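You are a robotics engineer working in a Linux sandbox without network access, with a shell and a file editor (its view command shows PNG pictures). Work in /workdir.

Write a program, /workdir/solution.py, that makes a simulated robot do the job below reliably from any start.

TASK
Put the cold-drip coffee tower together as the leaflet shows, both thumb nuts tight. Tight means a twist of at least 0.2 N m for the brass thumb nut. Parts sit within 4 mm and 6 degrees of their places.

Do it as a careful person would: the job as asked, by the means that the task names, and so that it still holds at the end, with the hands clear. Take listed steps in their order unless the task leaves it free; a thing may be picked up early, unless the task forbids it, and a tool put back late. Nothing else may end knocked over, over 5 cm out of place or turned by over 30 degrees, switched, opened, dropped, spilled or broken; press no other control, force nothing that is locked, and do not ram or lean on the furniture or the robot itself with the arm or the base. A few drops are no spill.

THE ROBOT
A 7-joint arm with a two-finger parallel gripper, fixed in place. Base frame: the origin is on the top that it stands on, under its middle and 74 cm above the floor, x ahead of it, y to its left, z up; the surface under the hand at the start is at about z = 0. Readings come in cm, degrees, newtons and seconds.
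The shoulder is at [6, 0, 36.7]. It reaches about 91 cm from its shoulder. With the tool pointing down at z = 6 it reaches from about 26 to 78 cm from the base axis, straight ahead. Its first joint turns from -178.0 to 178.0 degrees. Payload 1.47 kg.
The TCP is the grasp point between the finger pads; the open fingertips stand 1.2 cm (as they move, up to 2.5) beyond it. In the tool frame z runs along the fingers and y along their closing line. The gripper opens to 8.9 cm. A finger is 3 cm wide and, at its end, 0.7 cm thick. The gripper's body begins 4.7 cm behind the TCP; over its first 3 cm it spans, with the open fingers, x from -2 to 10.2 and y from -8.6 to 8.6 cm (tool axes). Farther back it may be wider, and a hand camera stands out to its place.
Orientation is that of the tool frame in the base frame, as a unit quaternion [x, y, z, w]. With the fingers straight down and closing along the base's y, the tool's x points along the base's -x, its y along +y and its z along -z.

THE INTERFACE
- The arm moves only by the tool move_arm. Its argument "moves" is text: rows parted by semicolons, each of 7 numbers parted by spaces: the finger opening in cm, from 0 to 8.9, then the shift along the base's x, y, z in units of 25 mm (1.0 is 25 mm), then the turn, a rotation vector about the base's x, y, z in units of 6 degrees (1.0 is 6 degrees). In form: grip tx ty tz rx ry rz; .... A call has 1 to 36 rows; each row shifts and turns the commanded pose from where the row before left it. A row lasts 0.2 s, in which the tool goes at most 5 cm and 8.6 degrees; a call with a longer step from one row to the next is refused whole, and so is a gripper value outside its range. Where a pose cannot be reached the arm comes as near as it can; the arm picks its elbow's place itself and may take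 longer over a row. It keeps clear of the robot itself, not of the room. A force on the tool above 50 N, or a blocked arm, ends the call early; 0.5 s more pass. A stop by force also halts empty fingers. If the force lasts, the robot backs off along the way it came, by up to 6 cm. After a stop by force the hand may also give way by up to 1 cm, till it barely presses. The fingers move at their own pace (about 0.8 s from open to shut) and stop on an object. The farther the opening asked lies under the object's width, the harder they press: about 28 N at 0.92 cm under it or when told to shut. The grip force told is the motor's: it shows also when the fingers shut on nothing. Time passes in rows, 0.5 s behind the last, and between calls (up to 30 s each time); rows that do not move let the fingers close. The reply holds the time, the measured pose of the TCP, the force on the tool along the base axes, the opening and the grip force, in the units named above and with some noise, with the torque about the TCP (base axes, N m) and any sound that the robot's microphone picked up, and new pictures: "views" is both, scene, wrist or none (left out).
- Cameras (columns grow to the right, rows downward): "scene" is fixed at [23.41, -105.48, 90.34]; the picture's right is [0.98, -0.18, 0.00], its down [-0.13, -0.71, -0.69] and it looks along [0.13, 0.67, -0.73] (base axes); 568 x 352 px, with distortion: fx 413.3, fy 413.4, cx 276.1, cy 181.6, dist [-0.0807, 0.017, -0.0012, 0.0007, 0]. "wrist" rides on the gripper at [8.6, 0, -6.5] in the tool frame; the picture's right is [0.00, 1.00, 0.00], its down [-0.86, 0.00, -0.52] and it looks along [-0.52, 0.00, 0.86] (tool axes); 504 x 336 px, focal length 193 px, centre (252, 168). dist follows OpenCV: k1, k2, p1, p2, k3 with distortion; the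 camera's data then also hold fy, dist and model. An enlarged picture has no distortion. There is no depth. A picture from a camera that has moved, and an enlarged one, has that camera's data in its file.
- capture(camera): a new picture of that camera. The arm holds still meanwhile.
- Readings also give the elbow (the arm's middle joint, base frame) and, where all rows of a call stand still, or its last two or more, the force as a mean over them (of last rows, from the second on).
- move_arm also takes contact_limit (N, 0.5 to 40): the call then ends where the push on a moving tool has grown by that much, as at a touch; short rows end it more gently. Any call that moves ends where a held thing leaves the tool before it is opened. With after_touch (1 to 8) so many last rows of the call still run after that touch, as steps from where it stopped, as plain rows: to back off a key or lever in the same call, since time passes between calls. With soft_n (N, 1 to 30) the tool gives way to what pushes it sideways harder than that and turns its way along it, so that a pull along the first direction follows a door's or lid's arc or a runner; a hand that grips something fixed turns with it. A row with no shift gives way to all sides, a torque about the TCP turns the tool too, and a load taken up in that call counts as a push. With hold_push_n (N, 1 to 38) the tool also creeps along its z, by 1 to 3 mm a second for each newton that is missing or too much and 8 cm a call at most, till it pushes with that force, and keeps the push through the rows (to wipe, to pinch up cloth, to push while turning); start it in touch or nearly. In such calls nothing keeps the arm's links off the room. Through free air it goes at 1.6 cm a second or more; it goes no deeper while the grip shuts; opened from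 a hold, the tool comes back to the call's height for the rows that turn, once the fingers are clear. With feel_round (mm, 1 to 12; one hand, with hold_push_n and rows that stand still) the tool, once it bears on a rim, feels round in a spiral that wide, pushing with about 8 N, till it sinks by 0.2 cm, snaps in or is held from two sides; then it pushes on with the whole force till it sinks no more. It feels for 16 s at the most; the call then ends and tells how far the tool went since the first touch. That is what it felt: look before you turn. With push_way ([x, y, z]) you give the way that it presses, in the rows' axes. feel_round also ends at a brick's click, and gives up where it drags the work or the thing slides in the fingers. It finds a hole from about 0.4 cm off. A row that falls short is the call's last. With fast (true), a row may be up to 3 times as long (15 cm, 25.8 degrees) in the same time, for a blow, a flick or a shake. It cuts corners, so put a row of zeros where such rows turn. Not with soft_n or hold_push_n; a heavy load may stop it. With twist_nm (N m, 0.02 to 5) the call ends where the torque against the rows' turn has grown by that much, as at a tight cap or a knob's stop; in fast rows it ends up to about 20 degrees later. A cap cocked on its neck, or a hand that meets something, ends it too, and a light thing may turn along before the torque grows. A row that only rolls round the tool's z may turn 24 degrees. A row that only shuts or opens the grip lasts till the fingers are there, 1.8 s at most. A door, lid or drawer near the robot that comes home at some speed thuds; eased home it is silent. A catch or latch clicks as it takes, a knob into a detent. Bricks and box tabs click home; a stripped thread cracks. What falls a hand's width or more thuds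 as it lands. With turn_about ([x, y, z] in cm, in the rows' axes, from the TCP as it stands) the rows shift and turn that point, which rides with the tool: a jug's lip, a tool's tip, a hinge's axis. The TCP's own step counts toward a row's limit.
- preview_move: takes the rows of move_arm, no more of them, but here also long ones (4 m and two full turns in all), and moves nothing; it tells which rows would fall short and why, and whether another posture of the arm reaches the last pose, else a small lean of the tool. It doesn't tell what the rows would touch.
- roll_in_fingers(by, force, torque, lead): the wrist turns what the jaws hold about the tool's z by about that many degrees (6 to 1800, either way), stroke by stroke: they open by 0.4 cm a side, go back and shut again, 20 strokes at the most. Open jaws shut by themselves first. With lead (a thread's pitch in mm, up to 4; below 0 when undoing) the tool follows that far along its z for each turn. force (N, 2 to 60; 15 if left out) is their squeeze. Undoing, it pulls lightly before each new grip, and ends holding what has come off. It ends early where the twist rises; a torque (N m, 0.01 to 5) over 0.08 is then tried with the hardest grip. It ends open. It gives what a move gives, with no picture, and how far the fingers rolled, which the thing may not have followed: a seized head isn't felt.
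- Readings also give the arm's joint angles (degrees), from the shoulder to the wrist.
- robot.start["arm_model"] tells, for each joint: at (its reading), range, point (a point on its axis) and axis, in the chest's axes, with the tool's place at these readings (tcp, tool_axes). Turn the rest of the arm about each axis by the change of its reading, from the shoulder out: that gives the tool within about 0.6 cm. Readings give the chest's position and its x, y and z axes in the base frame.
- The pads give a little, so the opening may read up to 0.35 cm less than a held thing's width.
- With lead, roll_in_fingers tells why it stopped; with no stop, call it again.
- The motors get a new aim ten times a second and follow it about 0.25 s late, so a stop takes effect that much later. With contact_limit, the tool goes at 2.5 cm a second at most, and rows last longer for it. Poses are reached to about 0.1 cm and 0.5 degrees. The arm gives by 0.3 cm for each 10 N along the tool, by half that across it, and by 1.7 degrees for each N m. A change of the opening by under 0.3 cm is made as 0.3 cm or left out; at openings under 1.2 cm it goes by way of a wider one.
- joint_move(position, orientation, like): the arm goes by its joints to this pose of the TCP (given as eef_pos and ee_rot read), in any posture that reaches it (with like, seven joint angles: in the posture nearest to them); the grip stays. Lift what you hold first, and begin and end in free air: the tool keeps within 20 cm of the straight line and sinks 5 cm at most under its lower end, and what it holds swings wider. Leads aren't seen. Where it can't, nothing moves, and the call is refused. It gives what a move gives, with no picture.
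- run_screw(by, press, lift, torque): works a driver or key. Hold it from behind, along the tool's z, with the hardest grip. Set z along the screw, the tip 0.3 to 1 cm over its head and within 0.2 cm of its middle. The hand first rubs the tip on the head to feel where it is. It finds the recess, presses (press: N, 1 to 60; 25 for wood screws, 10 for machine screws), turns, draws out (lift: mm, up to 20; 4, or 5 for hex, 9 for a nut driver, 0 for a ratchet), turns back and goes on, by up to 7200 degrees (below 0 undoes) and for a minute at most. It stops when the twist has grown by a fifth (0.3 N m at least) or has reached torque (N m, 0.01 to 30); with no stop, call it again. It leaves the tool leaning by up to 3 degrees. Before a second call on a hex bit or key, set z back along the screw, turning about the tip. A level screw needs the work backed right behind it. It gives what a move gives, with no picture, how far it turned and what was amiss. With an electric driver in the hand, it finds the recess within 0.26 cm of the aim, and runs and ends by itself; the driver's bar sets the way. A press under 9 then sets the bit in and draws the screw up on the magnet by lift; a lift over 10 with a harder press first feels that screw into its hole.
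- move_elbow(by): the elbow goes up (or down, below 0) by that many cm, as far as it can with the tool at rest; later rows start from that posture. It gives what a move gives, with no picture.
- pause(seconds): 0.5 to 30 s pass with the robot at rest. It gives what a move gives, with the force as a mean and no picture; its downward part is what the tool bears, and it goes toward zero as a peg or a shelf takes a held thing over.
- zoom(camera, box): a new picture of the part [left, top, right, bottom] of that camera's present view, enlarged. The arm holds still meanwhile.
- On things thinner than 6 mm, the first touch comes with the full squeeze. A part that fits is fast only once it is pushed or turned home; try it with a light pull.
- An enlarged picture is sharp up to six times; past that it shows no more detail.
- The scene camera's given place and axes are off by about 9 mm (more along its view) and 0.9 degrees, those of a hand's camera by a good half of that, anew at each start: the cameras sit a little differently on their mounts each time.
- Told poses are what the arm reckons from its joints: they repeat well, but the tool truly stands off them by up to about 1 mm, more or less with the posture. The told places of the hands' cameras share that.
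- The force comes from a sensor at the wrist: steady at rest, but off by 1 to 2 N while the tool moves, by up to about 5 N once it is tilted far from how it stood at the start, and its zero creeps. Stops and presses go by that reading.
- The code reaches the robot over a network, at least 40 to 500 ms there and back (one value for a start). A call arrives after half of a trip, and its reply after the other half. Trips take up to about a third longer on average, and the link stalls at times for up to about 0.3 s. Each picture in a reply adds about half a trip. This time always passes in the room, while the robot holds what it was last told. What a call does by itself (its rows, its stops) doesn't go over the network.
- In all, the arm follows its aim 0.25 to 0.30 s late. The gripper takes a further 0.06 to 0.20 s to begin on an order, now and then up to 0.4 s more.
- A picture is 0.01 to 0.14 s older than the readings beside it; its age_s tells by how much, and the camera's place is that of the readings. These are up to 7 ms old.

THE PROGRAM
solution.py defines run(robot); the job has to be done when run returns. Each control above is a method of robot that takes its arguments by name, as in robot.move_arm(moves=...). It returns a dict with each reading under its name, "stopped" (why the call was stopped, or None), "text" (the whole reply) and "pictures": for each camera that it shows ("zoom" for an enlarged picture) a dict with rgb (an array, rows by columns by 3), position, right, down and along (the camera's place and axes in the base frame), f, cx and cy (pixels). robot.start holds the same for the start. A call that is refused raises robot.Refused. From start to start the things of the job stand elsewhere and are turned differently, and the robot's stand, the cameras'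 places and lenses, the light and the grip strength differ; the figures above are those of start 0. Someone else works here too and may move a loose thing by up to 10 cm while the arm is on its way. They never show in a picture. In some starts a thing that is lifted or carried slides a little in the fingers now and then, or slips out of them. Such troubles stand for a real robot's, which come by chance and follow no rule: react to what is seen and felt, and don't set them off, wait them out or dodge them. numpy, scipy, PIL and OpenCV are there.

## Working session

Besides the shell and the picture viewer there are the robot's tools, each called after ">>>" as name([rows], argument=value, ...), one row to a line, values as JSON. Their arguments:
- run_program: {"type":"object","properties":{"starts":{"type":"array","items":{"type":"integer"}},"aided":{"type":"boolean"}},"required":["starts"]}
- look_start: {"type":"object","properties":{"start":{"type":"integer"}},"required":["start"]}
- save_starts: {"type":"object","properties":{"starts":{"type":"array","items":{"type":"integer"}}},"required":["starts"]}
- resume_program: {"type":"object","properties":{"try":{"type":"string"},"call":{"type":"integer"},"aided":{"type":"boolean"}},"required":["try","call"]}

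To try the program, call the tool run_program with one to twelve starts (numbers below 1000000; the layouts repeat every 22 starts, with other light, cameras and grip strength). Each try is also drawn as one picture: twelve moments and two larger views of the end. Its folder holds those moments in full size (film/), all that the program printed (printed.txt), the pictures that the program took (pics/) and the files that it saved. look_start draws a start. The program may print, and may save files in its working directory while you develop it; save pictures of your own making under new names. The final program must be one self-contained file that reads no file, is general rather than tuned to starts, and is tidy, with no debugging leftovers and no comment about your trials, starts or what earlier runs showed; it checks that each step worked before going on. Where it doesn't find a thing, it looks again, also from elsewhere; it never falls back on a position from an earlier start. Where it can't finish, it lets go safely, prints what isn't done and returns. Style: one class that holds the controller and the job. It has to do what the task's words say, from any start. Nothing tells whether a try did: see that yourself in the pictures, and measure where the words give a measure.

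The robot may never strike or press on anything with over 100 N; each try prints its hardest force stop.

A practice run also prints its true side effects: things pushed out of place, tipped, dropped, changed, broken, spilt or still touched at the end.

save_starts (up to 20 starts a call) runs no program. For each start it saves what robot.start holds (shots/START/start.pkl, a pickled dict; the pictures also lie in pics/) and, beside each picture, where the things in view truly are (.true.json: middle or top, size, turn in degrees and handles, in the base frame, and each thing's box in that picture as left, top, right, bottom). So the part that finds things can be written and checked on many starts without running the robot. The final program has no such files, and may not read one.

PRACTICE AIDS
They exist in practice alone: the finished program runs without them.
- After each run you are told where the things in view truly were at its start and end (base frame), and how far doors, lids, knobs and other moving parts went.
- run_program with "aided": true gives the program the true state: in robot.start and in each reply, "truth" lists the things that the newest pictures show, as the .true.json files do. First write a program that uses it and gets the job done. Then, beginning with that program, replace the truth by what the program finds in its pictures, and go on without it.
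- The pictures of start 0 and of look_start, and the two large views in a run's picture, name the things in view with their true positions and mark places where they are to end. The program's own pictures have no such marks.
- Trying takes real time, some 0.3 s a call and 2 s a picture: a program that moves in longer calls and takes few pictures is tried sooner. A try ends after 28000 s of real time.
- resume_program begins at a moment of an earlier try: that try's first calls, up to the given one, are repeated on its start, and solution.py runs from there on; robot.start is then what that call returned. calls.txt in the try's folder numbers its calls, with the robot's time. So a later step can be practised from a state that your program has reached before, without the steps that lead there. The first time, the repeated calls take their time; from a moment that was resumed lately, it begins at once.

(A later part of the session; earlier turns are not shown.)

```bash
cd /workdir && cat src/c_find.py src/c_look.py; cat dev/hook.py dev/sum.sh dev/build.py; ls dev/resume 2>/dev/null && cat dev/resume
```

```text
    # ---- finding things on the table

    def flatten(self, view, image, z):
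        """A view's image laid on the level plane at height z, in the map's cells, and which cells it covers."""
        covered = np.ones(image.shape[:2], np.float32)
        for x, z0, z1, hx, hy in finger_solids(view.opening):
            corners = list(itertools.product((x - hx - 0.2, x + hx + 0.2), (-hy - 0.3, hy + 0.3), (z0, z1 + 0.3)))
            if z1 > -3:
                pixels = self.project(view, carry(view.tool @ ACROSS, corners))
                cv2.fillConvexPoly(covered, cv2.convexHull(pixels.astype(np.int32)), 0)
        camera = np.array([[view.f, 0, view.centre[0] - 0.5], [0, view.f, view.centre[1] - 0.5], [0, 0, 1]])
        cells = np.array([[CELL, 0, self.corner[0]], [0, CELL, self.corner[1]], [0, 0, z], [0, 0, 1]])
        warp = dict(M=camera @ inverse(view.tool @ self.lens)[:3] @ cells, dsize=(MAP_SIZE, MAP_SIZE),
                    flags=cv2.INTER_LINEAR | cv2.WARP_INVERSE_MAP)
        eye, (rows, columns) = self.eye(view), np.ogrid[:MAP_SIZE, :MAP_SIZE]
        near = np.hypot(self.corner[0] + CELL * columns - eye[0], self.corner[1] + CELL * rows - eye[1])
        return (cv2.warpPerspective(image, borderMode=cv2.BORDER_REPLICATE, **warp),
                (cv2.warpPerspective(covered, **warp) > 0.99) & (near < 1.3 * (eye[2] - z)))

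    def edge_map(self, views, z, maps):
        """The edges that the views agree on at height z; maps keeps those worked out before."""
        if z not in maps:
            flat = [self.flatten(view, view.image, z) for view in views]
            maps[z] = (sum(edge_field(image, 0.8, 2.5) * covered[..., None] for image, covered in flat)
                       / sum((covered for _, covered in flat), 0.7)[..., None]).astype(np.float32)
        return maps[z]

    def spots(self, name, yaws, views, maps):
        """Where on the table the level edges of an upright part match best."""
        points, ways = outline(shape_of(name), 1000 * EZ, 0.2)
        keep = (np.abs(ways[:, 2]) < 0.8) & (points[:, 2] < 10)
        points, ways, levels = points[keep], ways[keep], np.round(points[keep, 2] / 0.7) * 0.7
        half = int(np.linalg.norm(points[:, :2], axis=1).max() / CELL) + 2
        scores = np.zeros((len(yaws), MAP_SIZE, MAP_SIZE), np.float32)
        for score, yaw in zip(scores, yaws):
            cells = np.round(carry(turn(EZ, yaw), points)[:, 1::-1] / CELL).astype(int) + half
            doubled = 2 * (np.arctan2(ways[:, 1], ways[:, 0]) + np.radians(yaw + 90))
            for z in np.unique(levels):
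                for channel, weights in enumerate((np.cos(doubled), np.sin(doubled))):
                    kernel = np.zeros((2 * half + 1, 2 * half + 1), np.float32)
                    np.add.at(kernel, tuple(cells[levels == z].T), weights[levels == z] / len(points))
                    score += cv2.filter2D(self.edge_map(views, z, maps)[..., channel], -1, kernel)
        return [pose([*(self.corner + CELL * np.array([column, row])), 0])
                @ turn(EZ, yaws[scores[:, row, column].argmax()]) for row, column in highest(scores.max(axis=0), 8)]

    def tint(self, name, place, views):
        """A part's colour against the grey table round it: lightness, red over green, blue over green (logs)."""
        model = shape_of(name)
        points = carry(place, skin(model.solids, 0.7) * [0.7, 0.7, 1])
        reach = np.linalg.norm((points - points.mean(axis=0))[:, :2], axis=1).max() / 0.7
        around = np.concatenate([(reach + out) * circle(24) for out in (1, 2.5, 4)]) + points.mean(axis=0) * [1, 1, 0]
        tints = []
        for view in views:
            inner, outer = points[self.shown(view, points, name, place)], around[self.shown(view, around)]
            if len(inner) > len(points) / 8 and len(outer) > 12:
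                own, table = (np.log(sample(view.image, self.project(view, p)) + 5) @ TINT_AXES for p in (inner, outer))
                greyest = np.argsort(np.linalg.norm(table[:, 1:] - [-0.1, 0.03], axis=1))[:len(table) // 2]
                tints.append(np.median(own, axis=0) - np.median(table[greyest], axis=0))
        return np.median(tints, axis=0) if tints else np.full(3, 9.0)

    def valve_spots(self, views):
        """Places for the valve, lying or leaning, with its knob at a brass patch that no other part explains."""
        cells = self.corner + CELL * np.moveaxis(np.indices((MAP_SIZE, MAP_SIZE))[::-1], 0, -1)
        tints = [np.log(view.image + 5) @ TINT_AXES for view in views]
        brass = [np.clip(-t[..., 2] - 2 * np.abs(t[..., 1] - 0.12), 0, 0.3).astype(np.float32) for t in tints]
        for height in (1.1, 2.6, 4.1, 5.6):
            flat = [self.flatten(view, image, height) for view, image in zip(views, brass)]
            agreed = sum(image * covered for image, covered in flat) / sum((covered for _, covered in flat), 0.7)
            agreed = cv2.GaussianBlur(agreed, (0, 0), 1.5) - cv2.GaussianBlur(agreed, (0, 0), 5)
            for name, at in self.parts.items():
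                if name in ("stand", "cup", "nut 1", "nut 2"):
                    local = carry(inverse(at), np.dstack([cells, 0 * agreed + 1]))
                    agreed[depth_in(shape_of(name).solids[1], local * [1, 1, 2.7 if name == "cup" else 1]) < 0.7] = 0
            for peak in highest(agreed, 5 if height < 2 else 2):
                knob = pose([*cells[tuple(peak)], height])
                tilt = turn(EY, np.degrees(np.arccos((height - 0.15) / 7.9))) @ pose(-7.9 * EZ)
                nearest = sorted(views, key=lambda view: np.linalg.norm(self.eye(view) - knob[:3, 3]))[:5]
                yield self.search("valve", knob @ turn(EZ, np.arange(0, 360, 7.5)) @ tilt,
                                  grid((EX, 0.6, 0.3), (EY, 0.6, 0.3)), nearest, 0.3)

    def find(self, name, views, maps):
        """Where the views show a loose part, or None."""
        part, best, found = KINDS[kind_of(name)], 0.49, None
        if name == "valve":
            places = self.valve_spots(views)
        else:
            places = self.spots(name, np.arange(0, part.period, 6) if part.period else [0], views, maps)
        for place in places:
            place, share = self.refine(name, place, views, self.freedom(name, place), slack=(0.3, 0.12))
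            taken = any(depth_in(solid, carry(inverse(at) @ place, [[0, 0, 0.6]]))[0] < 0.5
                        for other, at in self.parts.items() if name not in ("valve", "holder") and other != name
                        for solid in shape_of(other).solids)
            if share > best and not taken:
                odd = np.linalg.norm((self.tint(name, place, views) - part.tint) * [0.45, 1, 0.8])
                score = share - 2 * max(odd - 0.12 - 0.25 * np.linalg.norm(part.tint[1:]), 0)
                if score > best:
                    best, found = score, place
        return found

    def freedom(self, name, place):
        """The twists along which a part that rests on something is fitted."""
        if name == "valve":
            return np.r_[np.eye(6)[:2], np.c_[np.zeros((2, 3)), place[:3, :2].T]]
        return LEVEL if KINDS[kind_of(name)].period else LEVEL[:2]

    def find_stand(self, views, with_lens):
        """Find the stand by its ring and its posts; with_lens, fit the camera's seat on the hand to it."""
        lens = self.lens
        for spot in self.spots("stand", [0], views, {}):
            nearest = sorted(views, key=lambda view: np.linalg.norm(self.eye(view) - spot[:3, 3]))[:4]
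            place = self.search("stand", spot @ turn(EZ, np.arange(0, 180, 5)),
                                grid((EX, 1.2, 0.4), (EY, 1.2, 0.4)), nearest, 0.4)
            place, share = self.refine("stand", place, views, LEVEL, with_lens, (0.6, 0.6, 0.3, 0.15, 0.08))
            if share > 0.65 and np.linalg.norm((self.lens - LENS)[:3, 3]) < 3:
                return place
            self.lens = lens
        return None

    def find_clutter(self, views):
        """Points on whatever else stands about: the heights at which the views agree on its pattern."""
        heights, agreement = np.arange(0, 30, 0.7), []
        greys = [view.image.mean(axis=2) for view in views]
        for z in heights:
            total = squares = count = 0
            for view, grey in zip(views, greys):
                image, covered = self.flatten(view, grey, z)
                pattern = cv2.GaussianBlur(image, (0, 0), 0.7) - cv2.GaussianBlur(image, (0, 0), 2)
                pattern *= covered / np.sqrt(cv2.GaussianBlur(pattern ** 2, (0, 0), 2) + 2.5 ** 2)
                total, squares, count = total + pattern, squares + pattern ** 2, count + covered
            agreement.append(cv2.GaussianBlur((total ** 2 - squares) / (count * (count - 1) + 4), (0, 0), 2))
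        height = heights[np.argmax(agreement, axis=0)]
        smooth = ndimage.maximum_filter(height, 3) - ndimage.minimum_filter(height, 3) < 3
        patches, _ = ndimage.label((np.max(agreement, axis=0) > 0.27) & smooth)
        keep = (patches > 0) & (np.bincount(patches.ravel())[patches] > 60) & (height > 2)
        rows, columns = 3 * np.argwhere(keep[::3, ::3]).T
        points = np.c_[self.corner + CELL * np.c_[columns, rows], height[rows, columns]]
        known = np.concatenate([self.obstacles(), OWN_BODY])
        return points[cKDTree(known[:, :2]).query(points[:, :2])[0] > 3.5]

    # ---- looking

    def look(self):
        return self.as_view(self.robot.capture(camera="wrist")["pictures"]["wrist"])

    def close_up(self, points, margin=0.8):
        """An enlarged picture of what lies round the points."""
        wide = Record(tool=self.tool, f=WIDE_F, centre=WIDE_SIZE / 2)
        pixels = self.project(wide, points).clip(0, WIDE_SIZE)
        span = np.ptp(pixels, axis=0) + 2 * margin * self.pixels_per_cm(wide, np.mean(points, axis=0))
        size = np.clip(np.ceil((span / [3, 2]).max()), 28, 168) * np.array([3, 2])
        corner = np.clip((pixels.min(axis=0) + pixels.max(axis=0) - size) / 2, 0, WIDE_SIZE - size)
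        box = [int(value) for value in (*corner, *(corner + size))]
        return self.as_view(self.robot.zoom(camera="wrist", box=box)["pictures"]["zoom"])

    def view_of(self, name, place, margin=0.8):
        return self.close_up(carry(place, skin(shape_of(name).solids, 1.5)), margin)

    def visit(self, tool):
        """Go to a pose to look from, or as little above it as leaves room. False if the arm can't."""
        tools = raised(tool, np.arange(0, 15, 2))
        gap, _ = self.clearance(tools, self.reading["gripper_width"], self.obstacles(), self.load)
        for free in tools[(gap > 2) & (posture(tools).spare > 0.5)][:1]:
            if (way := self.way_to(free)) is not None:
                self.go(way)
                self.rest()
                return True
        return False

    def look_from(self, stations):
        """A wide picture from each station (in polar terms) that the arm can get to."""
        return [self.look() for station in stations if self.visit(from_polar(station))]

    def look_round(self, place, spread):
        """Wide pictures of a place from four sides."""
        radius, bearing = to_polar(place)[:2]
        return self.look_from([(np.clip(radius + out * spread - 2, 34, 74),
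                                bearing + np.degrees(aside * spread / max(radius, 30)),
                                34, 0, -np.clip(radius - 20, 0, 35), 0) for out, aside in ((-1, 0), (0, 1), (1, 0), (0, -1))])

    def survey(self):
        """Find the stand, the loose parts and what else is in the way."""
        scene = self.robot.start["pictures"]["scene"]
        gaze = scene["position"] - scene["along"] * scene["position"][2] / scene["along"][2]
        bearing, side = to_polar(pose(gaze))[1], np.sign(np.cross(gaze, scene["position"])[2])
        self.corner = gaze[:2] - CELL * MAP_SIZE / 2
        self.leave_start(bearing + 10 * side)
        rounds = ([(radius, bearing + side * aside, 38, 0, -lean, spin) for radius, aside, lean, spin in stations]
                  for stations in SURVEY_ROUNDS)
        views = []
        for stations in rounds:
            views += self.look_from(stations)
            if "stand" not in self.parts:
                if (stand := self.find_stand(views, with_lens=True)) is None:
                    continue
                self.parts["stand"], self.corner = stand, stand[:2, 3] - CELL * MAP_SIZE / 2
                views += self.calibrate(views)
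            maps = {}
            for name in sorted(set(STEPS) - set(self.parts) | {"holder"}, key=lambda name: (name == "valve", name)):
                if (place := self.find(name, views, maps)) is not None:
                    self.parts[name] = place
            if set(STEPS) < set(self.parts):
                break
        if "stand" not in self.parts:
            raise Trouble("the stand was not found")
        self.yard = ConvexHull(self.obstacles()[:, :2]).equations
        self.clutter = self.find_clutter(views)

    def leave_start(self, bearing):
        """Rise, swing over the work, and bring the elbow up over the arm."""
        start = self.here()
        over = np.array([42, bearing, 40, 0, 0, start[5]])
        self.follow(sweep([start, np.r_[start[:2], max(start[2], 40), start[3:]], over, over * [1, 1, 1, 1, 1, 0]])[1:])
        self.raise_elbow()

    def raise_elbow(self):
        tool = self.tool
        try:
            self.call("joint_move", position=tool[:3, 3].tolist(), like=posture(tool).joints.tolist(),
                      orientation=Rotation.from_matrix(tool[:3, :3]).as_quat().tolist())
        except self.robot.Refused:
            self.call("move_elbow", by=30)

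    def calibrate(self, earlier):
        """Look at the stand from three sides, and fit its place and the camera's seat to all views."""
        radius, bearing = to_polar(self.parts["stand"])[:2]
        wide, close = [], []
        for spin in (0, -120, 120):
            wide += self.look_from([(radius, bearing, 31, 0, 0, spin)])
            close.append(self.view_of("stand", self.parts["stand"]))
        self.parts["stand"], _ = self.refine("stand", self.parts["stand"], earlier + wide + close, LEVEL, True,
                                             (0.3, 0.15, 0.08, 0.04, 0.03))
        return wide

    def inspect(self, name, around=None):
        """Measure a part that rests on something from close by. False if it is not where it was."""
        place = self.parts[name]
        self.rest()
        points = carry(place, skin(shape_of(name).solids, 1.5))
        view = self.close_up(points if around is None else points[np.linalg.norm(points - around, axis=1) < 12], 1.8)
        fitted, share = self.refine(name, place, [view], self.freedom(name, place), hold=2)
        if share < 0.75:
            turns = (0, -3, 3, -6, 6) if name == "valve" or KINDS[kind_of(name)].period else [0]
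            near = self.search(name, nudge(place, np.outer(turns, LEVEL[2])), grid((EX, 1.2, 0.1), (EY, 1.2, 0.1)), [view], 0.15)
            near, better = self.refine(name, near, [view], self.freedom(name, near), hold=2)
            if better > share + 0.1:
                fitted, share = near, better
        if share > 0.55:
            self.parts[name] = fitted
        return share > 0.55

    def relocate(self, name, near):
        """Find a part that has gone from a place, looking from more and more sides."""
        self.parts.pop(name, None)
        self.lost, views = near, []
        for spread in (7, 16, 28):
            views += self.look_round(near, spread)
            if views and (place := self.find(name, views, {})) is not None:
                self.parts[name] = place
                return
        raise Trouble(f"the {name} was not found")

    def find_tower(self):
        """Find the stand anew, and take what is on it to have moved with it."""
        before, views = self.parts["stand"], []
        for spread in (9, 18):
            views += self.look_round(before, spread)
            if views and (stand := self.find_stand(views, with_lens=False)) is not None:
                stand = stand @ turn(EZ, 180 * (stand[:3, 0] @ before[:3, 0] < 0))
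                self.parts.update({name: stand @ inverse(before) @ self.parts[name] for name in ["stand", *self.done]})
                return
        raise Trouble("the stand was not found")

    def measure_held(self, standing=False):
        """Measure how the part sits in the hand, and give its place; standing: it has not been lifted yet."""
        self.rest()
        view = self.view_of(self.held, self.tool @ self.in_hand, 1.5)
        place, (x, y, z) = view.tool @ self.in_hand, view.tool[:3, :3].T
        if standing:
            fitted, share = self.refine(self.held, place, [view], self.freedom(self.held, place), hold=1)
        else:
            pads = view.tool @ pose(1.5 * EZ)
            rocking = np.r_[np.radians(np.cross(y, (place - pads)[:3, 3])), y]
            freedom = np.array([[*x, 0, 0, 0], [*y, 0, 0, 0], [*z, 0, 0, 0], rocking])
            fitted, share = self.refine(self.held, place, [view], freedom, hold=1)
            if share < 0.6:
                rocked = pads @ turn(EY, np.arange(-24, 25, 3)) @ inverse(pads) @ place
                slid = self.search(self.held, rocked, grid((x, 1.5, 0.15), (z, 1.5, 0.15)), [view], 0.15)
                slid, better = self.refine(self.held, slid, [view], freedom, hold=1)
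                if better > share + 0.15:
                    fitted, share = slid, better
        if share > 0.45:
            self.in_hand = inverse(view.tool) @ fitted
        return view.tool @ self.in_hand
# development instrumentation, appended to the program by build.py
import pickle as _pk, time as _time, traceback as _tb, os as _os, json as _json
_NAMES={'coffee tower stand':'stand','clear beaker':'beaker','dark shelf':'dark shelf','amber grounds cup':'cup','coffee filter':'filter','pale shelf':'pale shelf','blue water tank':'tank','wooden tank lid':'lid','brass drip valve':'valve','brass thumb nut':'nut','wooden valve holder':'holder'}
class _Proxy:
    def __init__(s,robot,n=0): s._r=robot; s.n=n; s.start=robot.start; s.Refused=robot.Refused; s.log=open('log.txt','w'); s.truth=robot.start.get('truth'); s.t0=_time.time(); s.raw=open('raw.txt','w'); s.pic=None
    def __getattr__(s,name):
        def f(**kw):
            s.n+=1
            try: r=getattr(s._r,name)(**kw)
            except s._r.Refused as e:
                s.say('REFUSED',name,e); raise
            if r.get('truth'): s.truth=r['truth']
            a={k:(v if k!='moves' else f'{v.count(";")+1} rows {v.split(";")[-1]}') for k,v in kw.items()}
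            print(s.n,name,a,{k:r.get(k) for k in ('time','eef_pos','contact_force','moment','gripper_width','gripper_force','joint angles','stopped') if r.get(k) is not None},r['text'] if name in('roll_in_fingers',) or 'sound' in r['text'] or 'would fall short' in r else '',file=s.raw,flush=True)
            if r.get('stopped'): s.say('  stopped:',name,r['stopped'].replace('the force on the tool changed by as much as was asked','touch')[:70].split(';')[0],r['eef_pos'])
            if name=='roll_in_fingers': s.say('  roll',r['fingers rolled'],r['eef_pos'])
            for k in r:
                if 'sound' in k or 'heard' in k: s.say('  SOUND',r[k])
            if 'would fall short' in r: s.say('  short:',r['text'][:260].replace('\n',' '))
            return r
        return f
    def say(s,*a): print(f'[{s.n} {_time.time()-s.t0:.0f}s]',*a,file=s.log,flush=True)
def _f(a,d=2): return '['+' '.join(f'{v:.{d}f}' for v in np.ravel(a))+']'
def _wrap(name,after):
    orig=getattr(TowerBuilder,name,None)
    if orig is None: return
    def f(self,*a,**k):
        old=Record(parts=dict(self.parts),in_hand=self.in_hand,tool=self.tool,t=_time.time(),held=self.held)
        r=orig(self,*a,**k); m=after(self,old,r,*a,**k)
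        if m: self.robot.say(name,m)
        return r
    setattr(TowerBuilder,name,f)
def _state(s): return {k:v for k,v in s.__dict__.items() if k not in('robot','reading')}
def _ck(s,tag): _pk.dump((s.robot.n,_state(s)),open(f'ck_{s.robot.n}_{tag.replace(" ","")}.pkl','wb'))
_ref=TowerBuilder.refine
def _refine(s,name,place,views,freedom,*a,**k):
    r=_ref(s,name,place,views,freedom,*a,**k); s.robot.last=r
    if len(views)<=3 and views and views[-1].f>200:
        _os.makedirs('fit',exist_ok=True)
        vs=[Record(**{**v.__dict__,'image':cv2.imencode('.png',v.image.astype(np.uint8))[1],'fields':{}}) for v in views]
        _pk.dump(dict(name=name,start=place,place=r[0],share=r[1],views=vs,freedom=freedom,state=_state(s),truth=s.robot.truth),open(f'fit/{s.robot.n:04d}_{name.replace(" ","")}.pkl','wb'))
    return r
TowerBuilder.refine=_refine
_fc=TowerBuilder.find_clutter
def _clut(s,views):
    _pk.dump((s.robot.start.get('truth'),_state(s),[Record(**{**v.__dict__,'image':v.image.astype(np.uint8),'fields':{}}) for v in views]),open('survey.pkl','wb')); return _fc(s,views)
TowerBuilder.find_clutter=_clut
_wrap('survey',lambda s,o,r:(_ck(s,'survey'),f'lens {_f(twist_between(LENS,s.lens))} missing {set(STEPS)-set(s.parts)} clutter {len(s.clutter)}')[1])
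_wrap('choose_grasp',lambda s,o,r,n,*a,**k:f'{n} cost {r.cost:.1f} {_time.time()-o.t:.0f}s '+(f'pick {_f(to_polar(r.place@r.grip),0)} put {_f(to_polar(r.target@r.grip),0)} grip {_f(r.grip[:3,3],1)}' if np.isfinite(r.cost) else ''))
def _ins(s,o,r,n,*a):
    t=twist_between(o.parts[n],s.parts[n]); e=_terr(s,n,s.parts[n])
    if a or e or s.robot.last[1]<.65 or np.abs(t[:3]).max()>.25: return f'{n} {r} q{s.robot.last[1]:.2f} {_f(t[[0,1,5]])}{e}'
_wrap('inspect',_ins)
_wrap('relocate',lambda s,o,r,n,*a:f'{n} {_f(s.parts[n][:3,3])}')
def _terr(s,n,T):
    c=carry(T,[[0,0,{'valve':4.35,'lid':1.0}.get(n,shape_of(n).height/2)]])[0]; ts=[t for t in s.robot.truth or [] if _NAMES.get(t['name'])==kind_of(n)]
    if not ts: return ''
    t=min(ts,key=lambda t:np.linalg.norm(t['centre']-c)); e=c-t['centre']; ti=np.degrees(np.arccos(min(T[2,2],1)))-t.get('tilt',0)
    return f' TRUTH-ERR {_f(e,1)} tilt {ti:.0f}' if np.abs(e).max()>.25 or abs(ti)>2.5 else ''
def _mh(s,o,r,*a,**k):
    t=twist_between(o.in_hand,s.in_hand); e=_terr(s,s.held,r)
    if e or s.robot.last[1]<.65 or np.abs(t[:3]).max()>.15 or np.abs(t[3:]).max()>1: return f'q{s.robot.last[1]:.2f} {_f(t)} w{s.reading["gripper_width"]}{e}'
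_wrap('measure_held',_mh)
_wrap('find_tower',lambda s,o,r:_f(twist_between(o.parts['stand'],s.parts['stand'])))
_wrap('take',lambda s,o,r,n,*a:f'{n} {r} F{s.reading["gripper_force"]}' if not r or n=='beaker' else '')
_wrap('let_go',lambda s,o,r,p,*a,**k:f'{o.held} at {_f(twist_between(p,o.tool@o.in_hand))}')
_wrap('check',lambda s,o,r,n,*a,**k:f'{n} {r if not isinstance(r,tuple) else ""} q{s.robot.last[1]:.2f} {_f(twist_between(o.parts[n],s.robot.last[0]))}')
_wrap('align',lambda s,o,r,g:f'{_f(twist_between(g,r))} j {_f(s.reading["joint angles"],0)}')
_fit=TowerBuilder.fit
def _fit2(s,name):
    _ck(s,name); s.robot.say('=====',name,'t',s.reading['time']); return _fit(s,name)
TowerBuilder.fit=_fit2
_ti=Trouble.__init__
def _tinit(e,*a): _ti(e,*a); _P and _P[0].say('TROUBLE',*a)
Trouble.__init__=_tinit; _P=[]
def run(robot):
    b=TowerBuilder(_Proxy(robot)); _P[:]=[b.robot]
    if robot.start.get('time',0)>0:
        b.robot.n,st=_pk.load(open(open('/workdir/dev/resume').read().strip(),'rb')); b.__dict__.update(st); b.aim=st.get('aim',b.tool)
    try: b.build()
    except Exception: b.robot.say(_tb.format_exc()); _ck(b,'crash')
    b.robot.say('END',b.done,'t',b.reading['time'])
#!/bin/bash
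# sum.sh RUN [from-pattern]: the log without routine lines
for d in /workdir/runs/$1*; do echo "## $(basename $d)"; sed -n "/${2:-.}/,\$p" $d/log.txt | grep -v "^  File\|^    \|Traceback\|^$" | sed -e 's/ -\?0\.00/ 0/g; s/^\[\([0-9]*\) [0-9]*s\]/\1/; s/move_arm stopped in //' | cut -c1-${W:-150}; done
import sys
ORDER=('geo','hand','job','c_head','c_motion','c_vision','c_find','c_look','c_plan','c_job')
s=''.join(open(f'/workdir/src/{n}.py').read() for n in ORDER)
if sys.argv[1:]!=['final']:
    s+='\n'+open('/workdir/dev/hook.py').read()
    for f in sys.argv[1:]: s+='\n'+open(f).read()
open('/workdir/solution.py','w').write(s)
dev/resume
/workdir/runs/016_start2/ck_295_nut2.pkl
```

>>> run_program(starts=[2,6,12,11], aided=true)

```text
start 2: the program ran to its end; ended at 1049 s after 556 calls; force stops 0; side effects: none; picture: runs/020_start2/film.png
truly, at the start (base frame, cm): coffee tower stand middle [24.4, -37.9, 12.1], turned 87.0 degrees; clear beaker middle [36.2, -53.9, 3.4], turned -82.0 degrees; dark shelf middle [24.9, -60.3, 0.7], turned -85.0 degrees; amber grounds cup middle [37.3, -67.0, 3.7], turned 143.0 degrees; coffee filter middle [27.3, -79.0, 3.0], turned 153.0 degrees; pale shelf middle [31.0, -16.1, 0.7], turned 93.0 degrees; blue water tank middle [9.5, -38.0, 4.6], turned -91.0 degrees; wooden tank lid middle [40.8, -4.1, 1.0], turned 76.0 degrees; brass drip valve middle [11.5, -27.5, 0.7], turned 125.0 degrees; brass thumb nut middle [37.9, -33.4, 0.8], turned -13.0 degrees; brass thumb nut middle [35.8, 5.1, 0.8], turned -21.0 degrees; wooden valve holder middle [39.5, -12.0, 2.0], turned 95.0 degrees
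truly, at the end (base frame, cm): coffee tower stand middle [24.3, -37.9, 12.1], turned 86.0 degrees; clear beaker middle [24.3, -37.9, 5.8], turned -79.0 degrees; dark shelf middle [24.3, -37.9, 12.1], turned -93.0 degrees; amber grounds cup middle [24.2, -38.0, 13.9], turned 145.0 degrees; pale shelf middle [24.3, -37.9, 22.1], turned 86.0 degrees; blue water tank middle [24.4, -38.0, 24.8], turned -77.0 degrees; wooden tank lid middle [24.4, -38.0, 29.7], turned 78.0 degrees; brass drip valve middle [34.6, -47.6, 0.8], turned -72.0 degrees; brass thumb nut middle [23.9, -44.7, 23.6], turned -30.0 degrees; brass thumb nut middle [24.7, -31.1, 23.6], turned -86.0 degrees
Trying again: the stand was not found.
Trying again: the valve slipped out of the fingers.
Trying again: there is no way to take the valve.
Trying again: there is no way to take the valve.
Trying again: there is no way to take the valve.
Trying again: there is no way to take the valve.

start 6: the program ran to its end; ended at 999 s after 413 calls; force stops 0; side effects: pressed on side wall with the arm or base; picture: runs/020_start6/film.png
truly, at the start (base frame, cm): coffee tower stand middle [39.2, -6.0, 12.1], turned 135.0 degrees; clear beaker middle [55.1, -13.4, 3.4], turned -49.0 degrees; dark shelf middle [55.0, -33.2, 0.7], turned -54.0 degrees; amber grounds cup middle [66.0, -22.1, 3.7], turned -108.0 degrees; coffee filter middle [63.7, -6.8, 3.0], turned 19.0 degrees; pale shelf middle [25.9, 12.7, 0.7], turned 105.0 degrees; blue water tank middle [27.6, 32.2, 4.6], turned -47.0 degrees; wooden tank lid middle [16.0, 25.6, 1.0], turned -17.0 degrees; brass drip valve middle [25.6, -15.3, 0.7], turned 10.0 degrees; brass thumb nut middle [53.4, -0.3, 0.8], turned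 18.0 degrees; brass thumb nut middle [36.9, 16.7, 0.8], turned -26.0 degrees; wooden valve holder middle [32.9, 23.0, 2.0], turned 140.0 degrees; tall bamboo post middle [-1.4, 37.5, 9.4], turned 140.0 degrees; red strainer middle [7.4, 44.2, 2.5], turned 135.0 degrees
truly, at the end (base frame, cm): coffee tower stand middle [39.3, -6.0, 12.1], turned 135.0 degrees; clear beaker middle [39.4, -6.0, 5.8], turned -46.0 degrees; dark shelf middle [39.4, -6.0, 12.1], turned -45.0 degrees; amber grounds cup middle [39.4, -6.0, 13.9], turned -44.0 degrees; coffee filter middle [39.3, -5.9, 16.2], turned 46.0 degrees; pale shelf middle [39.4, -6.0, 22.1], turned -45.0 degrees; blue water tank middle [39.5, -6.0, 24.8], turned -57.0 degrees; wooden tank lid middle [39.5, -6.0, 29.7], turned 58.0 degrees; brass drip valve middle [25.6, -15.3, 0.7], turned 10.0 degrees; brass thumb nut middle [34.5, -1.2, 23.6], turned 47.0 degrees; brass thumb nut middle [44.1, -10.8, 23.6], turned -43.0 degrees
Trying again: the arm was stopped on its way.
Trying again: the arm was stopped on its way.
Trying again: the arm was stopped on its way.
Trying again: the arm was stopped on its way.
Trying again: the arm was stopped on its way.
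Trying again: the arm was stopped on its way.

start 12: the program ran to its end; ended at 310 s after 217 calls; force stops 0; side effects: drip stand is still touched; picture: runs/020_start12/film.png
truly, at the start (base frame, cm): coffee tower stand middle [10.4, -28.1, 12.1], turned 6.0 degrees; clear beaker middle [37.0, -28.5, 3.4], turned -97.0 degrees; dark shelf middle [14.5, -58.4, 0.7], turned 71.0 degrees; amber grounds cup middle [18.3, -42.6, 3.7], turned -176.0 degrees; coffee filter middle [27.8, -52.3, 3.0], turned 62.0 degrees; pale shelf middle [26.5, -21.4, 0.7], turned -91.0 degrees; blue water tank middle [31.0, -6.5, 4.6], turned -91.0 degrees; wooden tank lid middle [27.4, 10.2, 1.0], turned -151.0 degrees; brass drip valve middle [35.6, -14.7, 0.7], turned 70.0 degrees; brass thumb nut middle [34.3, -20.9, 0.8], turned -37.0 degrees; brass thumb nut middle [33.8, -40.5, 0.8], turned -78.0 degrees
truly, at the end (base frame, cm): coffee tower stand middle [10.4, -28.1, 12.1], turned 6.0 degrees; clear beaker middle [10.4, -28.1, 5.8], turned -55.0 degrees; dark shelf middle [10.4, -28.0, 12.1], turned -174.0 degrees; amber grounds cup middle [10.5, -28.1, 13.9], turned -133.0 degrees; coffee filter middle [10.4, -28.1, 16.2], turned 104.0 degrees; pale shelf middle [26.5, -21.4, 0.7], turned -91.0 degrees; blue water tank middle [31.0, -6.5, 4.6], turned -91.0 degrees; wooden tank lid middle [27.4, 10.2, 1.0], turned -151.0 degrees; brass drip valve middle [35.6, -14.7, 0.7], turned 70.0 degrees; brass thumb nut middle [34.3, -20.9, 0.8], turned -37.0 degrees; brass thumb nut middle [33.8, -40.5, 0.8], turned -78.0 degrees; wooden valve holder middle [39.5, -2.0, 2.0], turned 95.0 degrees

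start 11: the program ran to its end; ended at 929 s after 478 calls; force stops 0; side effects: none; picture: runs/020_start11/film.png
truly, at the start (base frame, cm): coffee tower stand middle [46.9, 13.2, 12.1], turned -103.0 degrees; clear beaker middle [51.1, 32.0, 3.4], turned 126.0 degrees; dark shelf middle [76.1, 22.4, 0.7], turned 169.0 degrees; amber grounds cup middle [73.8, 35.2, 3.7], turned -39.0 degrees; coffee filter middle [54.3, 42.8, 3.0], turned -157.0 degrees; pale shelf middle [24.3, 17.0, 0.7], turned -179.0 degrees; blue water tank middle [34.1, 33.7, 4.6], turned -169.0 degrees; wooden tank lid middle [10.0, 27.7, 1.0], turned 86.0 degrees; brass drip valve middle [31.6, 43.0, 0.7], turned 65.0 degrees; brass thumb nut middle [47.7, 41.0, 0.8], turned 92.0 degrees; brass thumb nut middle [41.6, 31.0, 0.8], turned 23.0 degrees; wooden valve holder middle [22.0, 39.5, 2.0], turned -175.0 degrees
truly, at the end (base frame, cm): coffee tower stand middle [46.8, 13.2, 12.1], turned -103.0 degrees; clear beaker middle [46.9, 13.3, 5.8], turned 131.0 degrees; dark shelf middle [46.9, 13.2, 12.1], turned -103.0 degrees; amber grounds cup middle [46.8, 13.2, 13.9], turned -131.0 degrees; pale shelf middle [46.9, 13.2, 22.1], turned -103.0 degrees; blue water tank middle [47.0, 13.2, 24.8], turned 160.0 degrees; wooden tank lid middle [47.0, 13.2, 29.7], turned 2.0 degrees; brass drip valve middle [47.0, 13.2, 27.8], turned -34.0 degrees; brass thumb nut middle [45.3, 6.5, 23.6], turned 35.0 degrees; brass thumb nut middle [48.4, 19.8, 23.6], turned 32.0 degrees
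```

```bash
cd /workdir; dev/sum.sh 020_start11; dev/sum.sh 020_start12
```

```text
## 020_start11
65 survey lens [-0.75 -0.07 -0.05 0.21 0.12 -0.20] missing set() clutter 297
65 ===== beaker t 68.3
65 choose_grasp beaker cost 1.0 1s pick [55 35 6 -0 -0 1] put [43 18 8 -0 -0 23] grip [0.0 0.0 5.9]
79 take beaker True F27.1
84 inspect stand True q0.98 [-0.02 0.02 0.07]
91 align [0.02 0.05 0 -0.19 -0.07 0.13] j [32 20 -13 137 11 23 -31]
92   stopped: row 8: touch [46.95, 13.3, 8.35]
94 let_go beaker at [0.08 -0.01 0.03 -0.25 -0.04 0.19]
96 check beaker None q0.89 [0.04 0.08 -0.03 0.11 -0.09 0]
96 ===== dark shelf t 132.9
96 choose_grasp dark shelf cost 3.8 3s pick [77 16 3 -9 -18 -27] put [45 23 14 16 -12 54] grip [4.3 0.0 2.8]
115 inspect stand True q0.93 [-0.02 -0.04 -0.02]
123 align [0.04 0 -0.06 0.30 -0.19 0.09] j [-6 -6 22 135 29 44 -81]
128 let_go dark shelf at [0.04 0.03 0.79 0.29 -0.09 0.10]
130 check dark shelf None q0.86 [0.00 0.04 -0.08 -0.09 -0.25 0.21]
130 ===== cup t 189.7
130 choose_grasp cup cost 8.0 1s pick [76 27 7 42 -27 57] put [43 18 17 -21 -45 -25] grip [-0.4 0.0 7.1]
150 inspect dark shelf False q0.00 [0.00 0 0]
155 inspect dark shelf True q0.88 [-0.03 0.05 0.11]
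157 measure_held q0.86 [-0.18 -0.01 0.35 0 2.35 0] w4.9
172 align [-0.01 0.04 0.02 0.03 -0.32 -0.16] j [-64 -33 99 166 10 -25 44]
173   stopped: row 23: touch [46.64, 13.37, 17.59]
175 let_go cup at [0.09 0.05 -0.07 0.03 -0.27 -0.18]
177 check cup None q0.71 [-0.01 0.01 0 0 -0.12 0]
177 ===== filter t 249.5
177 choose_grasp filter cost 4.2 2s pick [65 42 7 -0 0 -18] put [43 18 20 -0 0 -1] grip [0.0 0.0 7.2]
197 inspect cup True q0.87 [0.04 -0.06 0]
204 align [0.00 0.02 -0.04 0.10 0.02 -0.10] j [2 -2 16 132 1 50 -0]
205   stopped: row 35: touch [46.9, 13.28, 20.46]
207 let_go filter at [0.06 0.01 0.08 -0.02 0.04 -0.11]
209 check filter None q0.95 [-0.05 0.02 -0.01 0.06 -0.19 0]
209 ===== pale shelf t 295.2
209 choose_grasp pale shelf cost 0.2 0s pick [25 43 2 -0 0 -42] put [43 18 24 -0 -0 59] grip [0.0 0.0 2.4]
229 inspect stand True q0.90 [0.02 0.04 -0.08]
239 align [0.00 -0.02 0.02 -0.16 -0.02 -0.06] j [5 -4 12 131 1 53 -60]
240   stopped: row 7: touch [46.96, 13.26, 26.57]
243 align [-0.00 -0.01 -0.04 -0.14 -0.01 -0.06] j [6 -4 12 131 1 53 -60]
246 let_go pale shelf at [0.07 0.01 0 -0.12 0.05 -0.03]
248 check pale shelf None q0.98 [0.07 0.04 0 -0.11 -0.32 -0.08]
248 ===== nut 1 t 341.4
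248 choose_grasp nut 1 cost 0.9 0s pick [58 45 3 -0 0 -9] put [40 10 26 -0 0 -5] grip [0.0 0.0 2.8]
267 inspect stand True q0.81 [0.01 -0.03 0.11]
274 align [0.02 0.05 -0.01 -0.01 -0.36 -0.06] j [6 -10 4 137 1 53 4]
275   stopped: row 9: touch [45.32, 6.59, 26.49]
277 let_go nut 1 at [0.04 0 0.77 -0.08 -0.27 0.01]
283   roll 1050.0 [45.33, 6.6, 26.17]
284   roll 900.0 [45.27, 6.61, 25.8]
285   stopped: roll_in_fingers the twist at the wrist rose to the torque asked for [45.28, 6.6, 25.67]
285   roll 205.0 [45.28, 6.6, 25.67]
286   roll 45.0 [45.27, 6.63, 25.65]
290 check nut 1 None q0.86 [-0.03 -0.01 -0.01 -0.27 -1.61 -0.02]
290 ===== nut 2 t 548.8
290 choose_grasp nut 2 cost 1.0 1s pick [47 41 3 -0 0 -41] put [47 25 26 -0 -0 4] grip [0.0 0.0 2.8]
309 inspect stand True q0.81 [-0.02 0.04 -0.14]
316 align [-0.03 0.02 -0.04 0.02 0.05 -0.07] j [9 3 16 122 -1 54 -3]
317   stopped: row 7: touch [48.45, 19.88, 26.92]
320 align [0.00 0.01 0.02 0.04 -0.04 -0.07] j [9 3 16 123 -1 54 -3]
321   stopped: row 7: touch [48.42, 19.87, 26.91]
333 align [0.05 0.01 0.06 0 0.03 -0.06] j [9 3 16 122 -1 54 -4]
334   stopped: row 6: touch [48.56, 19.89, 26.97]
340 align [-0.00 0.01 -0.08 -0.13 0.26 -0.05] j [9 3 16 123 -1 54 -3]
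341   stopped: row 6: touch [48.4, 19.93, 26.95]
347 align [-0.01 0.02 -0.03 -0.18 0.35 -0.04] j [9 3 16 123 -1 54 -3]
348   stopped: row 9: touch [48.35, 19.84, 26.36]
350 let_go nut 2 at [-0.06 -0.06 0.75 -0.20 0.41 -0.04]
356   roll 1060.0 [48.38, 19.82, 26.18]
357   roll 900.0 [48.41, 19.89, 25.8]
358   stopped: roll_in_fingers the twist at the wrist rose to the torque asked for [48.39, 19.91, 25.69]
358   roll 205.0 [48.39, 19.91, 25.69]
359   roll 45.0 [48.38, 19.88, 25.67]
363 check nut 2 None q0.88 [-0.01 -0.01 -0.03 0.62 -2.00 0.01]
363 ===== tank t 784.0
363 choose_grasp tank cost 0.0 0s pick [44 50 8 -0 0 -2] put [43 18 28 -0 0 -1] grip [0.0 0.0 8.1]
383 inspect pale shelf True q0.97 [-0.02 -0.02 -0.25]
393 align [0.02 0.01 -0.04 0.08 0.04 0.04] j [8 -6 9 126 1 60 0]
396 let_go tank at [0.04 -0.04 0.06 0.07 0.13 -0.03]
398 check tank None q0.89 [0.09 -0.02 -0.04 0.04 -0.20 0]
398 ===== lid t 825.5
398 choose_grasp lid cost 3.5 2s pick [28 82 3 -0 -0 14] put [43 18 32 -0 0 -1] grip [0.0 0.0 2.9]
418 inspect tank True q0.83 [-0.01 -0.01 0]
440 align [0.02 0.06 -0.06 0.07 0.13 -0.02] j [5 -8 13 125 2 62 -0]
443 let_go lid at [0.02 0 0.04 0.05 0.39 -0.08]
445 check lid None q0.91 [0.05 0.03 0 0.09 0.04 0]
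445 ===== valve t 878.0
445 choose_grasp valve cost 2.0 1s pick [51 55 3 20 4 102] put [44 20 32 -45 45 45] grip [-1.9 -0.0 8.8]
465 inspect lid True q0.90 [-0.02 0.04 0]
472 align [-0.02 0.02 -0.06 -0.14 -0.13 -0.24] j [42 37 -9 66 -30 129 -40]
476 let_go valve at [0.02 -0.01 2.03 -0.09 0.01 0.27]
478 check valve None q0.85 [0.01 0.01 -0.04 -0.45 0.06 0]
478 END ['beaker', 'dark shelf', 'cup', 'filter', 'pale shelf', 'nut 1', 'nut 2', 'tank', 'lid', 'valve'] t 929.0
## 020_start12
65 survey lens [-0.20 -0.12 -0.93 -0.08 0.22 -0.07] missing set() clutter 484
65 ===== beaker t 70.7
65 choose_grasp beaker cost 1.0 1s pick [42 -43 6 -0 0 -29] put [28 -81 8 -0 -0 51] grip [0.0 0.0 5.9]
80 take beaker True F22.1
85 inspect stand True q0.98 [0.03 0.01 0]
95 align [0.05 -0.05 0.01 0.16 -0.05 0.02] j [-81 2 0 166 -0 12 -51]
96   stopped: row 8: touch [10.53, -28.07, 8.31]
98 let_go beaker at [0.01 0 0.05 0.23 0 0.01]
100 check beaker None q0.91 [0.02 -0.08 0.01 -0.02 -0.01 0]
100 ===== dark shelf t 141.1
100 choose_grasp dark shelf cost 3.7 3s pick [63 -83 3 -9 -18 -25] put [29 -72 14 20 -4 79] grip [4.3 0.0 2.8]
119 inspect stand True q0.94 [0.01 0.04 0]
127 align [-0.04 -0.04 0.01 -0.32 0.09 -0.18] j [-111 -36 22 156 36 67 -117]
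132 let_go dark shelf at [-0.03 0.05 0.71 -0.09 -0.04 -0.12]
134 check dark shelf None q0.86 [-0.01 -0.01 -0.07 -0.43 0.29 0.07]
134 ===== cup t 203.1
134 choose_grasp cup cost 0.1 0s pick [44 -74 7 -0 -0 2] put [28 -81 17 -0 -0 51] grip [0.0 0.0 6.7]
154 inspect dark shelf True q0.88 [0.03 -0.02 -0.10]
164 align [0.00 -0.02 0.04 -0.19 -0.09 0.15] j [-86 -25 5 164 4 41 -55]
165   stopped: row 23: touch [10.48, -28.01, 16.8]
167 let_go cup at [-0.03 -0.01 0.11 -0.16 -0.03 0.07]
169 check cup None q0.92 [-0.01 -0.03 0.01 0.01 -0.09 0]
169 ===== filter t 246.4
169 choose_grasp filter cost 4.3 3s pick [57 -67 7 -0 0 -29] put [28 -81 20 -0 -0 27] grip [0.0 0.0 7.2]
188 inspect cup True q0.88 [0.00 0 0]
201 align [-0.01 0.03 0.06 -0.15 0 0] j [-90 -33 9 159 6 54 -32]
202   stopped: row 36: touch [10.48, -28.03, 20.37]
204 let_go filter at [-0.02 0.04 0.08 -0.02 0.02 -0.04]
206 check filter None q0.95 [-0.02 0.01 0 -0.08 0.01 0]
206 ===== pale shelf t 294.8
206 choose_grasp pale shelf cost 1.1 0s pick [30 -46 2 -0 0 -45] put [28 -81 24 -0 -0 87] grip [0.0 0.0 2.4]
215   stopped: row 14: the arm was blocked [26.56, -21.46, 2.45]
TypeError: can't multiply sequence by non-int of type 'numpy.bool'
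217 END ['beaker', 'dark shelf', 'cup', 'filter'] t 309.5
```

```bash
cd /workdir && dev/sum.sh 020_start2 "===== nut 1";  dev/sum.sh 020_start6 "===== lid"
```

```text
## 020_start2
255 ===== nut 1 t 346.4
255 choose_grasp nut 1 cost 1.8 1s pick [46 -46 3 -10 -3 -74] put [48 -68 26 2 -10 11] grip [-0.2 0.0 3.1]
274 inspect stand True q0.78 [0.01 -0.02 -0.68]
285 align [0.01 0.03 -0.03 -0.27 0.11 0.28] j [-37 -1 -31 129 1 42 -11]
286   stopped: row 7: touch [23.88, -44.62, 27.24]
292 align [-0.01 0.03 0.01 -0.36 0.07 0.29] j [-37 -1 -31 130 1 42 -12]
293   stopped: row 9: touch [23.83, -44.53, 26.7]
295 let_go nut 1 at [0.02 0.09 0.74 -0.32 0.01 0.29]
302   roll 1060.0 [23.95, -44.76, 26.05]
303   roll 900.0 [23.95, -44.72, 25.73]
304   stopped: roll_in_fingers the twist at the wrist rose to the torque asked for [23.95, -44.7, 25.61]
304   roll 262.0 [23.95, -44.7, 25.61]
305   roll 45.0 [23.95, -44.73, 25.57]
309 check nut 1 None q0.89 [-0.03 0 -0.02 0.07 -0.11 -0.01]
309 ===== nut 2 t 570.5
309 choose_grasp nut 2 cost 1.6 1s pick [30 9 3 -0 0 -21] put [37 -59 26 -0 -0 1] grip [0.0 0.0 2.8]
328 inspect stand True q0.86 [-0.04 0 0.33]
336 align [0.00 -0.05 0.04 -0.01 0.23 0.05] j [-46 -17 -12 143 -5 53 3]
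337   stopped: row 7: touch [24.89, -31.32, 26.93]
340 align [-0.00 -0.05 0.01 0.09 0.31 0.06] j [-46 -17 -12 143 -5 53 3]
341   stopped: row 7: touch [24.85, -31.29, 26.87]
347 align [-0.00 0.02 -0.03 0.28 0.41 0.07] j [-46 -17 -12 143 -5 53 3]
348   stopped: row 6: touch [24.94, -31.27, 26.92]
351 align [0.04 -0.04 0.01 0.31 0.42 0.06] j [-46 -17 -12 143 -5 53 3]
352   stopped: row 7: touch [24.92, -31.25, 26.85]
361 align [0.04 0.04 0.05 -0.03 -0.13 0.07] j [-46 -18 -13 144 -5 52 3]
362   stopped: row 9: touch [24.75, -31.14, 26.25]
364 let_go nut 2 at [-0.10 0.15 0.68 0.09 -0.04 0]
370   roll 1060.0 [24.77, -31.11, 26.17]
371   roll 900.0 [24.75, -31.13, 25.81]
372   stopped: roll_in_fingers the twist at the wrist rose to the torque asked for [24.78, -31.13, 25.77]
372   roll 206.0 [24.78, -31.13, 25.77]
373   roll 45.0 [24.74, -31.13, 25.76]
377 check nut 2 None q0.91 [-0.01 0.01 -0.06 -2.11 -0.49 0.03]
377 ===== tank t 809.1
377 choose_grasp tank cost 0.0 0s pick [38 -85 8 -0 -0 1] put [42 -64 28 -0 0 -5] grip [0.0 0.0 8.1]
397 inspect pale shelf True q0.94 [-0.04 0.03 -0.26]
408 align [0.05 -0.02 0.01 -0.23 0.16 0.28] j [-33 -10 -29 128 -6 60 10]
409   stopped: row 23: touch [24.41, -37.99, 28.34]
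411 let_go tank at [0.02 0.02 -0.01 -0.14 0.09 0.30]
413 check tank None q0.88 [0.01 -0.05 -0.06 -0.29 0.06 0]
413 ===== lid t 851.9
413 choose_grasp lid cost 2.9 2s pick [35 -7 3 -0 0 -65] put [42 -64 32 -0 0 -6] grip [0.0 0.0 2.9]
432 inspect tank True q0.80 [-0.00 0.01 0]
440 align [0.03 -0.01 0.01 -0.05 -0.36 0.12] j [-32 -11 -30 127 -6 62 10]
441   stopped: row 10: touch [24.41, -38.08, 31.63]
443 let_go lid at [0.02 0 0.04 -0.05 -0.17 0]
445 check lid None q0.91 [0.04 -0.07 -0.01 0.17 0.27 0.02]
445 ===== valve t 894.5
445 choose_grasp valve cost 3.8 2s pick [27 -71 3 -0 -0 -76] put [43 -63 32 -55 63 41] grip [-1.6 -0.0 8.3]
451 inspect valve True q0.83 [0.15 -0.27 2.35]
466 inspect lid False q0.00 [0.00 0 0]
471 inspect lid False q0.00 [0.00 0 0]
503 TROUBLE the stand was not found
508 inspect lid False q0.00 [0.00 0 0]
513 inspect lid False q0.00 [0.00 0 0]
539   stopped: row 7: the held thing left the tool [34.15, -46.04, 33.97]
539   SOUND thud
539 TROUBLE the valve slipped out of the fingers
556 relocate valve [38.33 -49.54 0.15]
556 choose_grasp valve cost inf 3s 
556 choose_grasp valve cost inf 2s 
556 TROUBLE there is no way to take the valve
556 choose_grasp valve cost inf 2s 
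556 choose_grasp valve cost inf 3s 
556 TROUBLE there is no way to take the valve
556 choose_grasp valve cost inf 2s 
556 choose_grasp valve cost inf 3s 
556 TROUBLE there is no way to take the valve
556 choose_grasp valve cost inf 2s 
556 choose_grasp valve cost inf 2s 
556 TROUBLE there is no way to take the valve
556 TROUBLE the valve could not be fitted
<run_path>.Trouble: the valve could not be fitted
556 END ['beaker', 'dark shelf', 'cup', 'filter', 'pale shelf', 'nut 1', 'nut 2', 'tank', 'lid'] t 1049.0
## 020_start6
362 ===== lid t 910.0
362 choose_grasp lid cost 3.6 2s pick [28 69 3 -5 9 -153] put [34 -10 32 0 -10 1] grip [-0.1 0.0 3.2]
382 inspect tank True q0.85 [0.01 -0.01 0]
390 align [0.04 0.03 -0.02 0.24 -0.04 -0.08] j [-114 71 127 144 -57 87 47]
391   stopped: row 10: touch [39.47, -5.97, 31.97]
393 let_go lid at [-0.01 0.02 0.02 0.24 0.21 -0.05]
395 check lid None q0.93 [0.06 -0.01 0.01 -0.04 0.05 0]
395 ===== valve t 962.0
395 choose_grasp valve cost 3.3 1s pick [28 -43 3 6 8 146] put [36 -10 32 -1 73 1] grip [-1.8 -0.0 8.6]
398   stopped: row 6: the arm was blocked (upper arm on something outside) [38.68, -8.18, 38.85]
398 TROUBLE the arm was stopped on its way
398 choose_grasp valve cost 3.3 2s pick [28 -43 3 6 8 146] put [36 -10 32 -1 73 1] grip [-1.8 -0.0 8.6]
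401   stopped: row 5: the arm was blocked (upper arm on something outside) [38.38, -9.01, 38.78]
401 TROUBLE the arm was stopped on its way
401 choose_grasp valve cost 3.3 1s pick [28 -43 3 6 8 146] put [36 -10 32 -1 73 1] grip [-1.8 -0.0 8.6]
404   stopped: row 4: the arm was blocked (upper arm on something outside) [37.98, -9.79, 38.7]
404 TROUBLE the arm was stopped on its way
404 choose_grasp valve cost 3.3 1s pick [28 -43 3 6 8 146] put [36 -10 32 -1 73 1] grip [-1.8 -0.0 8.6]
407   stopped: row 5: the arm was blocked (upper arm on something outside) [37.43, -10.53, 38.62]
407 TROUBLE the arm was stopped on its way
407 choose_grasp valve cost 3.3 1s pick [28 -43 3 6 8 146] put [36 -10 32 -1 73 1] grip [-1.8 -0.0 8.6]
410   stopped: row 4: the arm was blocked (upper arm on something outside) [36.93, -11.01, 38.5]
410 TROUBLE the arm was stopped on its way
410 choose_grasp valve cost 3.3 1s pick [28 -43 3 6 8 146] put [36 -10 32 -1 73 1] grip [-1.8 -0.0 8.6]
413   stopped: row 4: the arm was blocked (upper arm on something outside) [35.7, -12.49, 38.46]
413 TROUBLE the arm was stopped on its way
413 TROUBLE the valve could not be fitted
<run_path>.Trouble: the valve could not be fitted
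413 END ['beaker', 'dark shelf', 'cup', 'filter', 'pale shelf', 'nut 1', 'nut 2', 'tank', 'lid'] t 998.6
```

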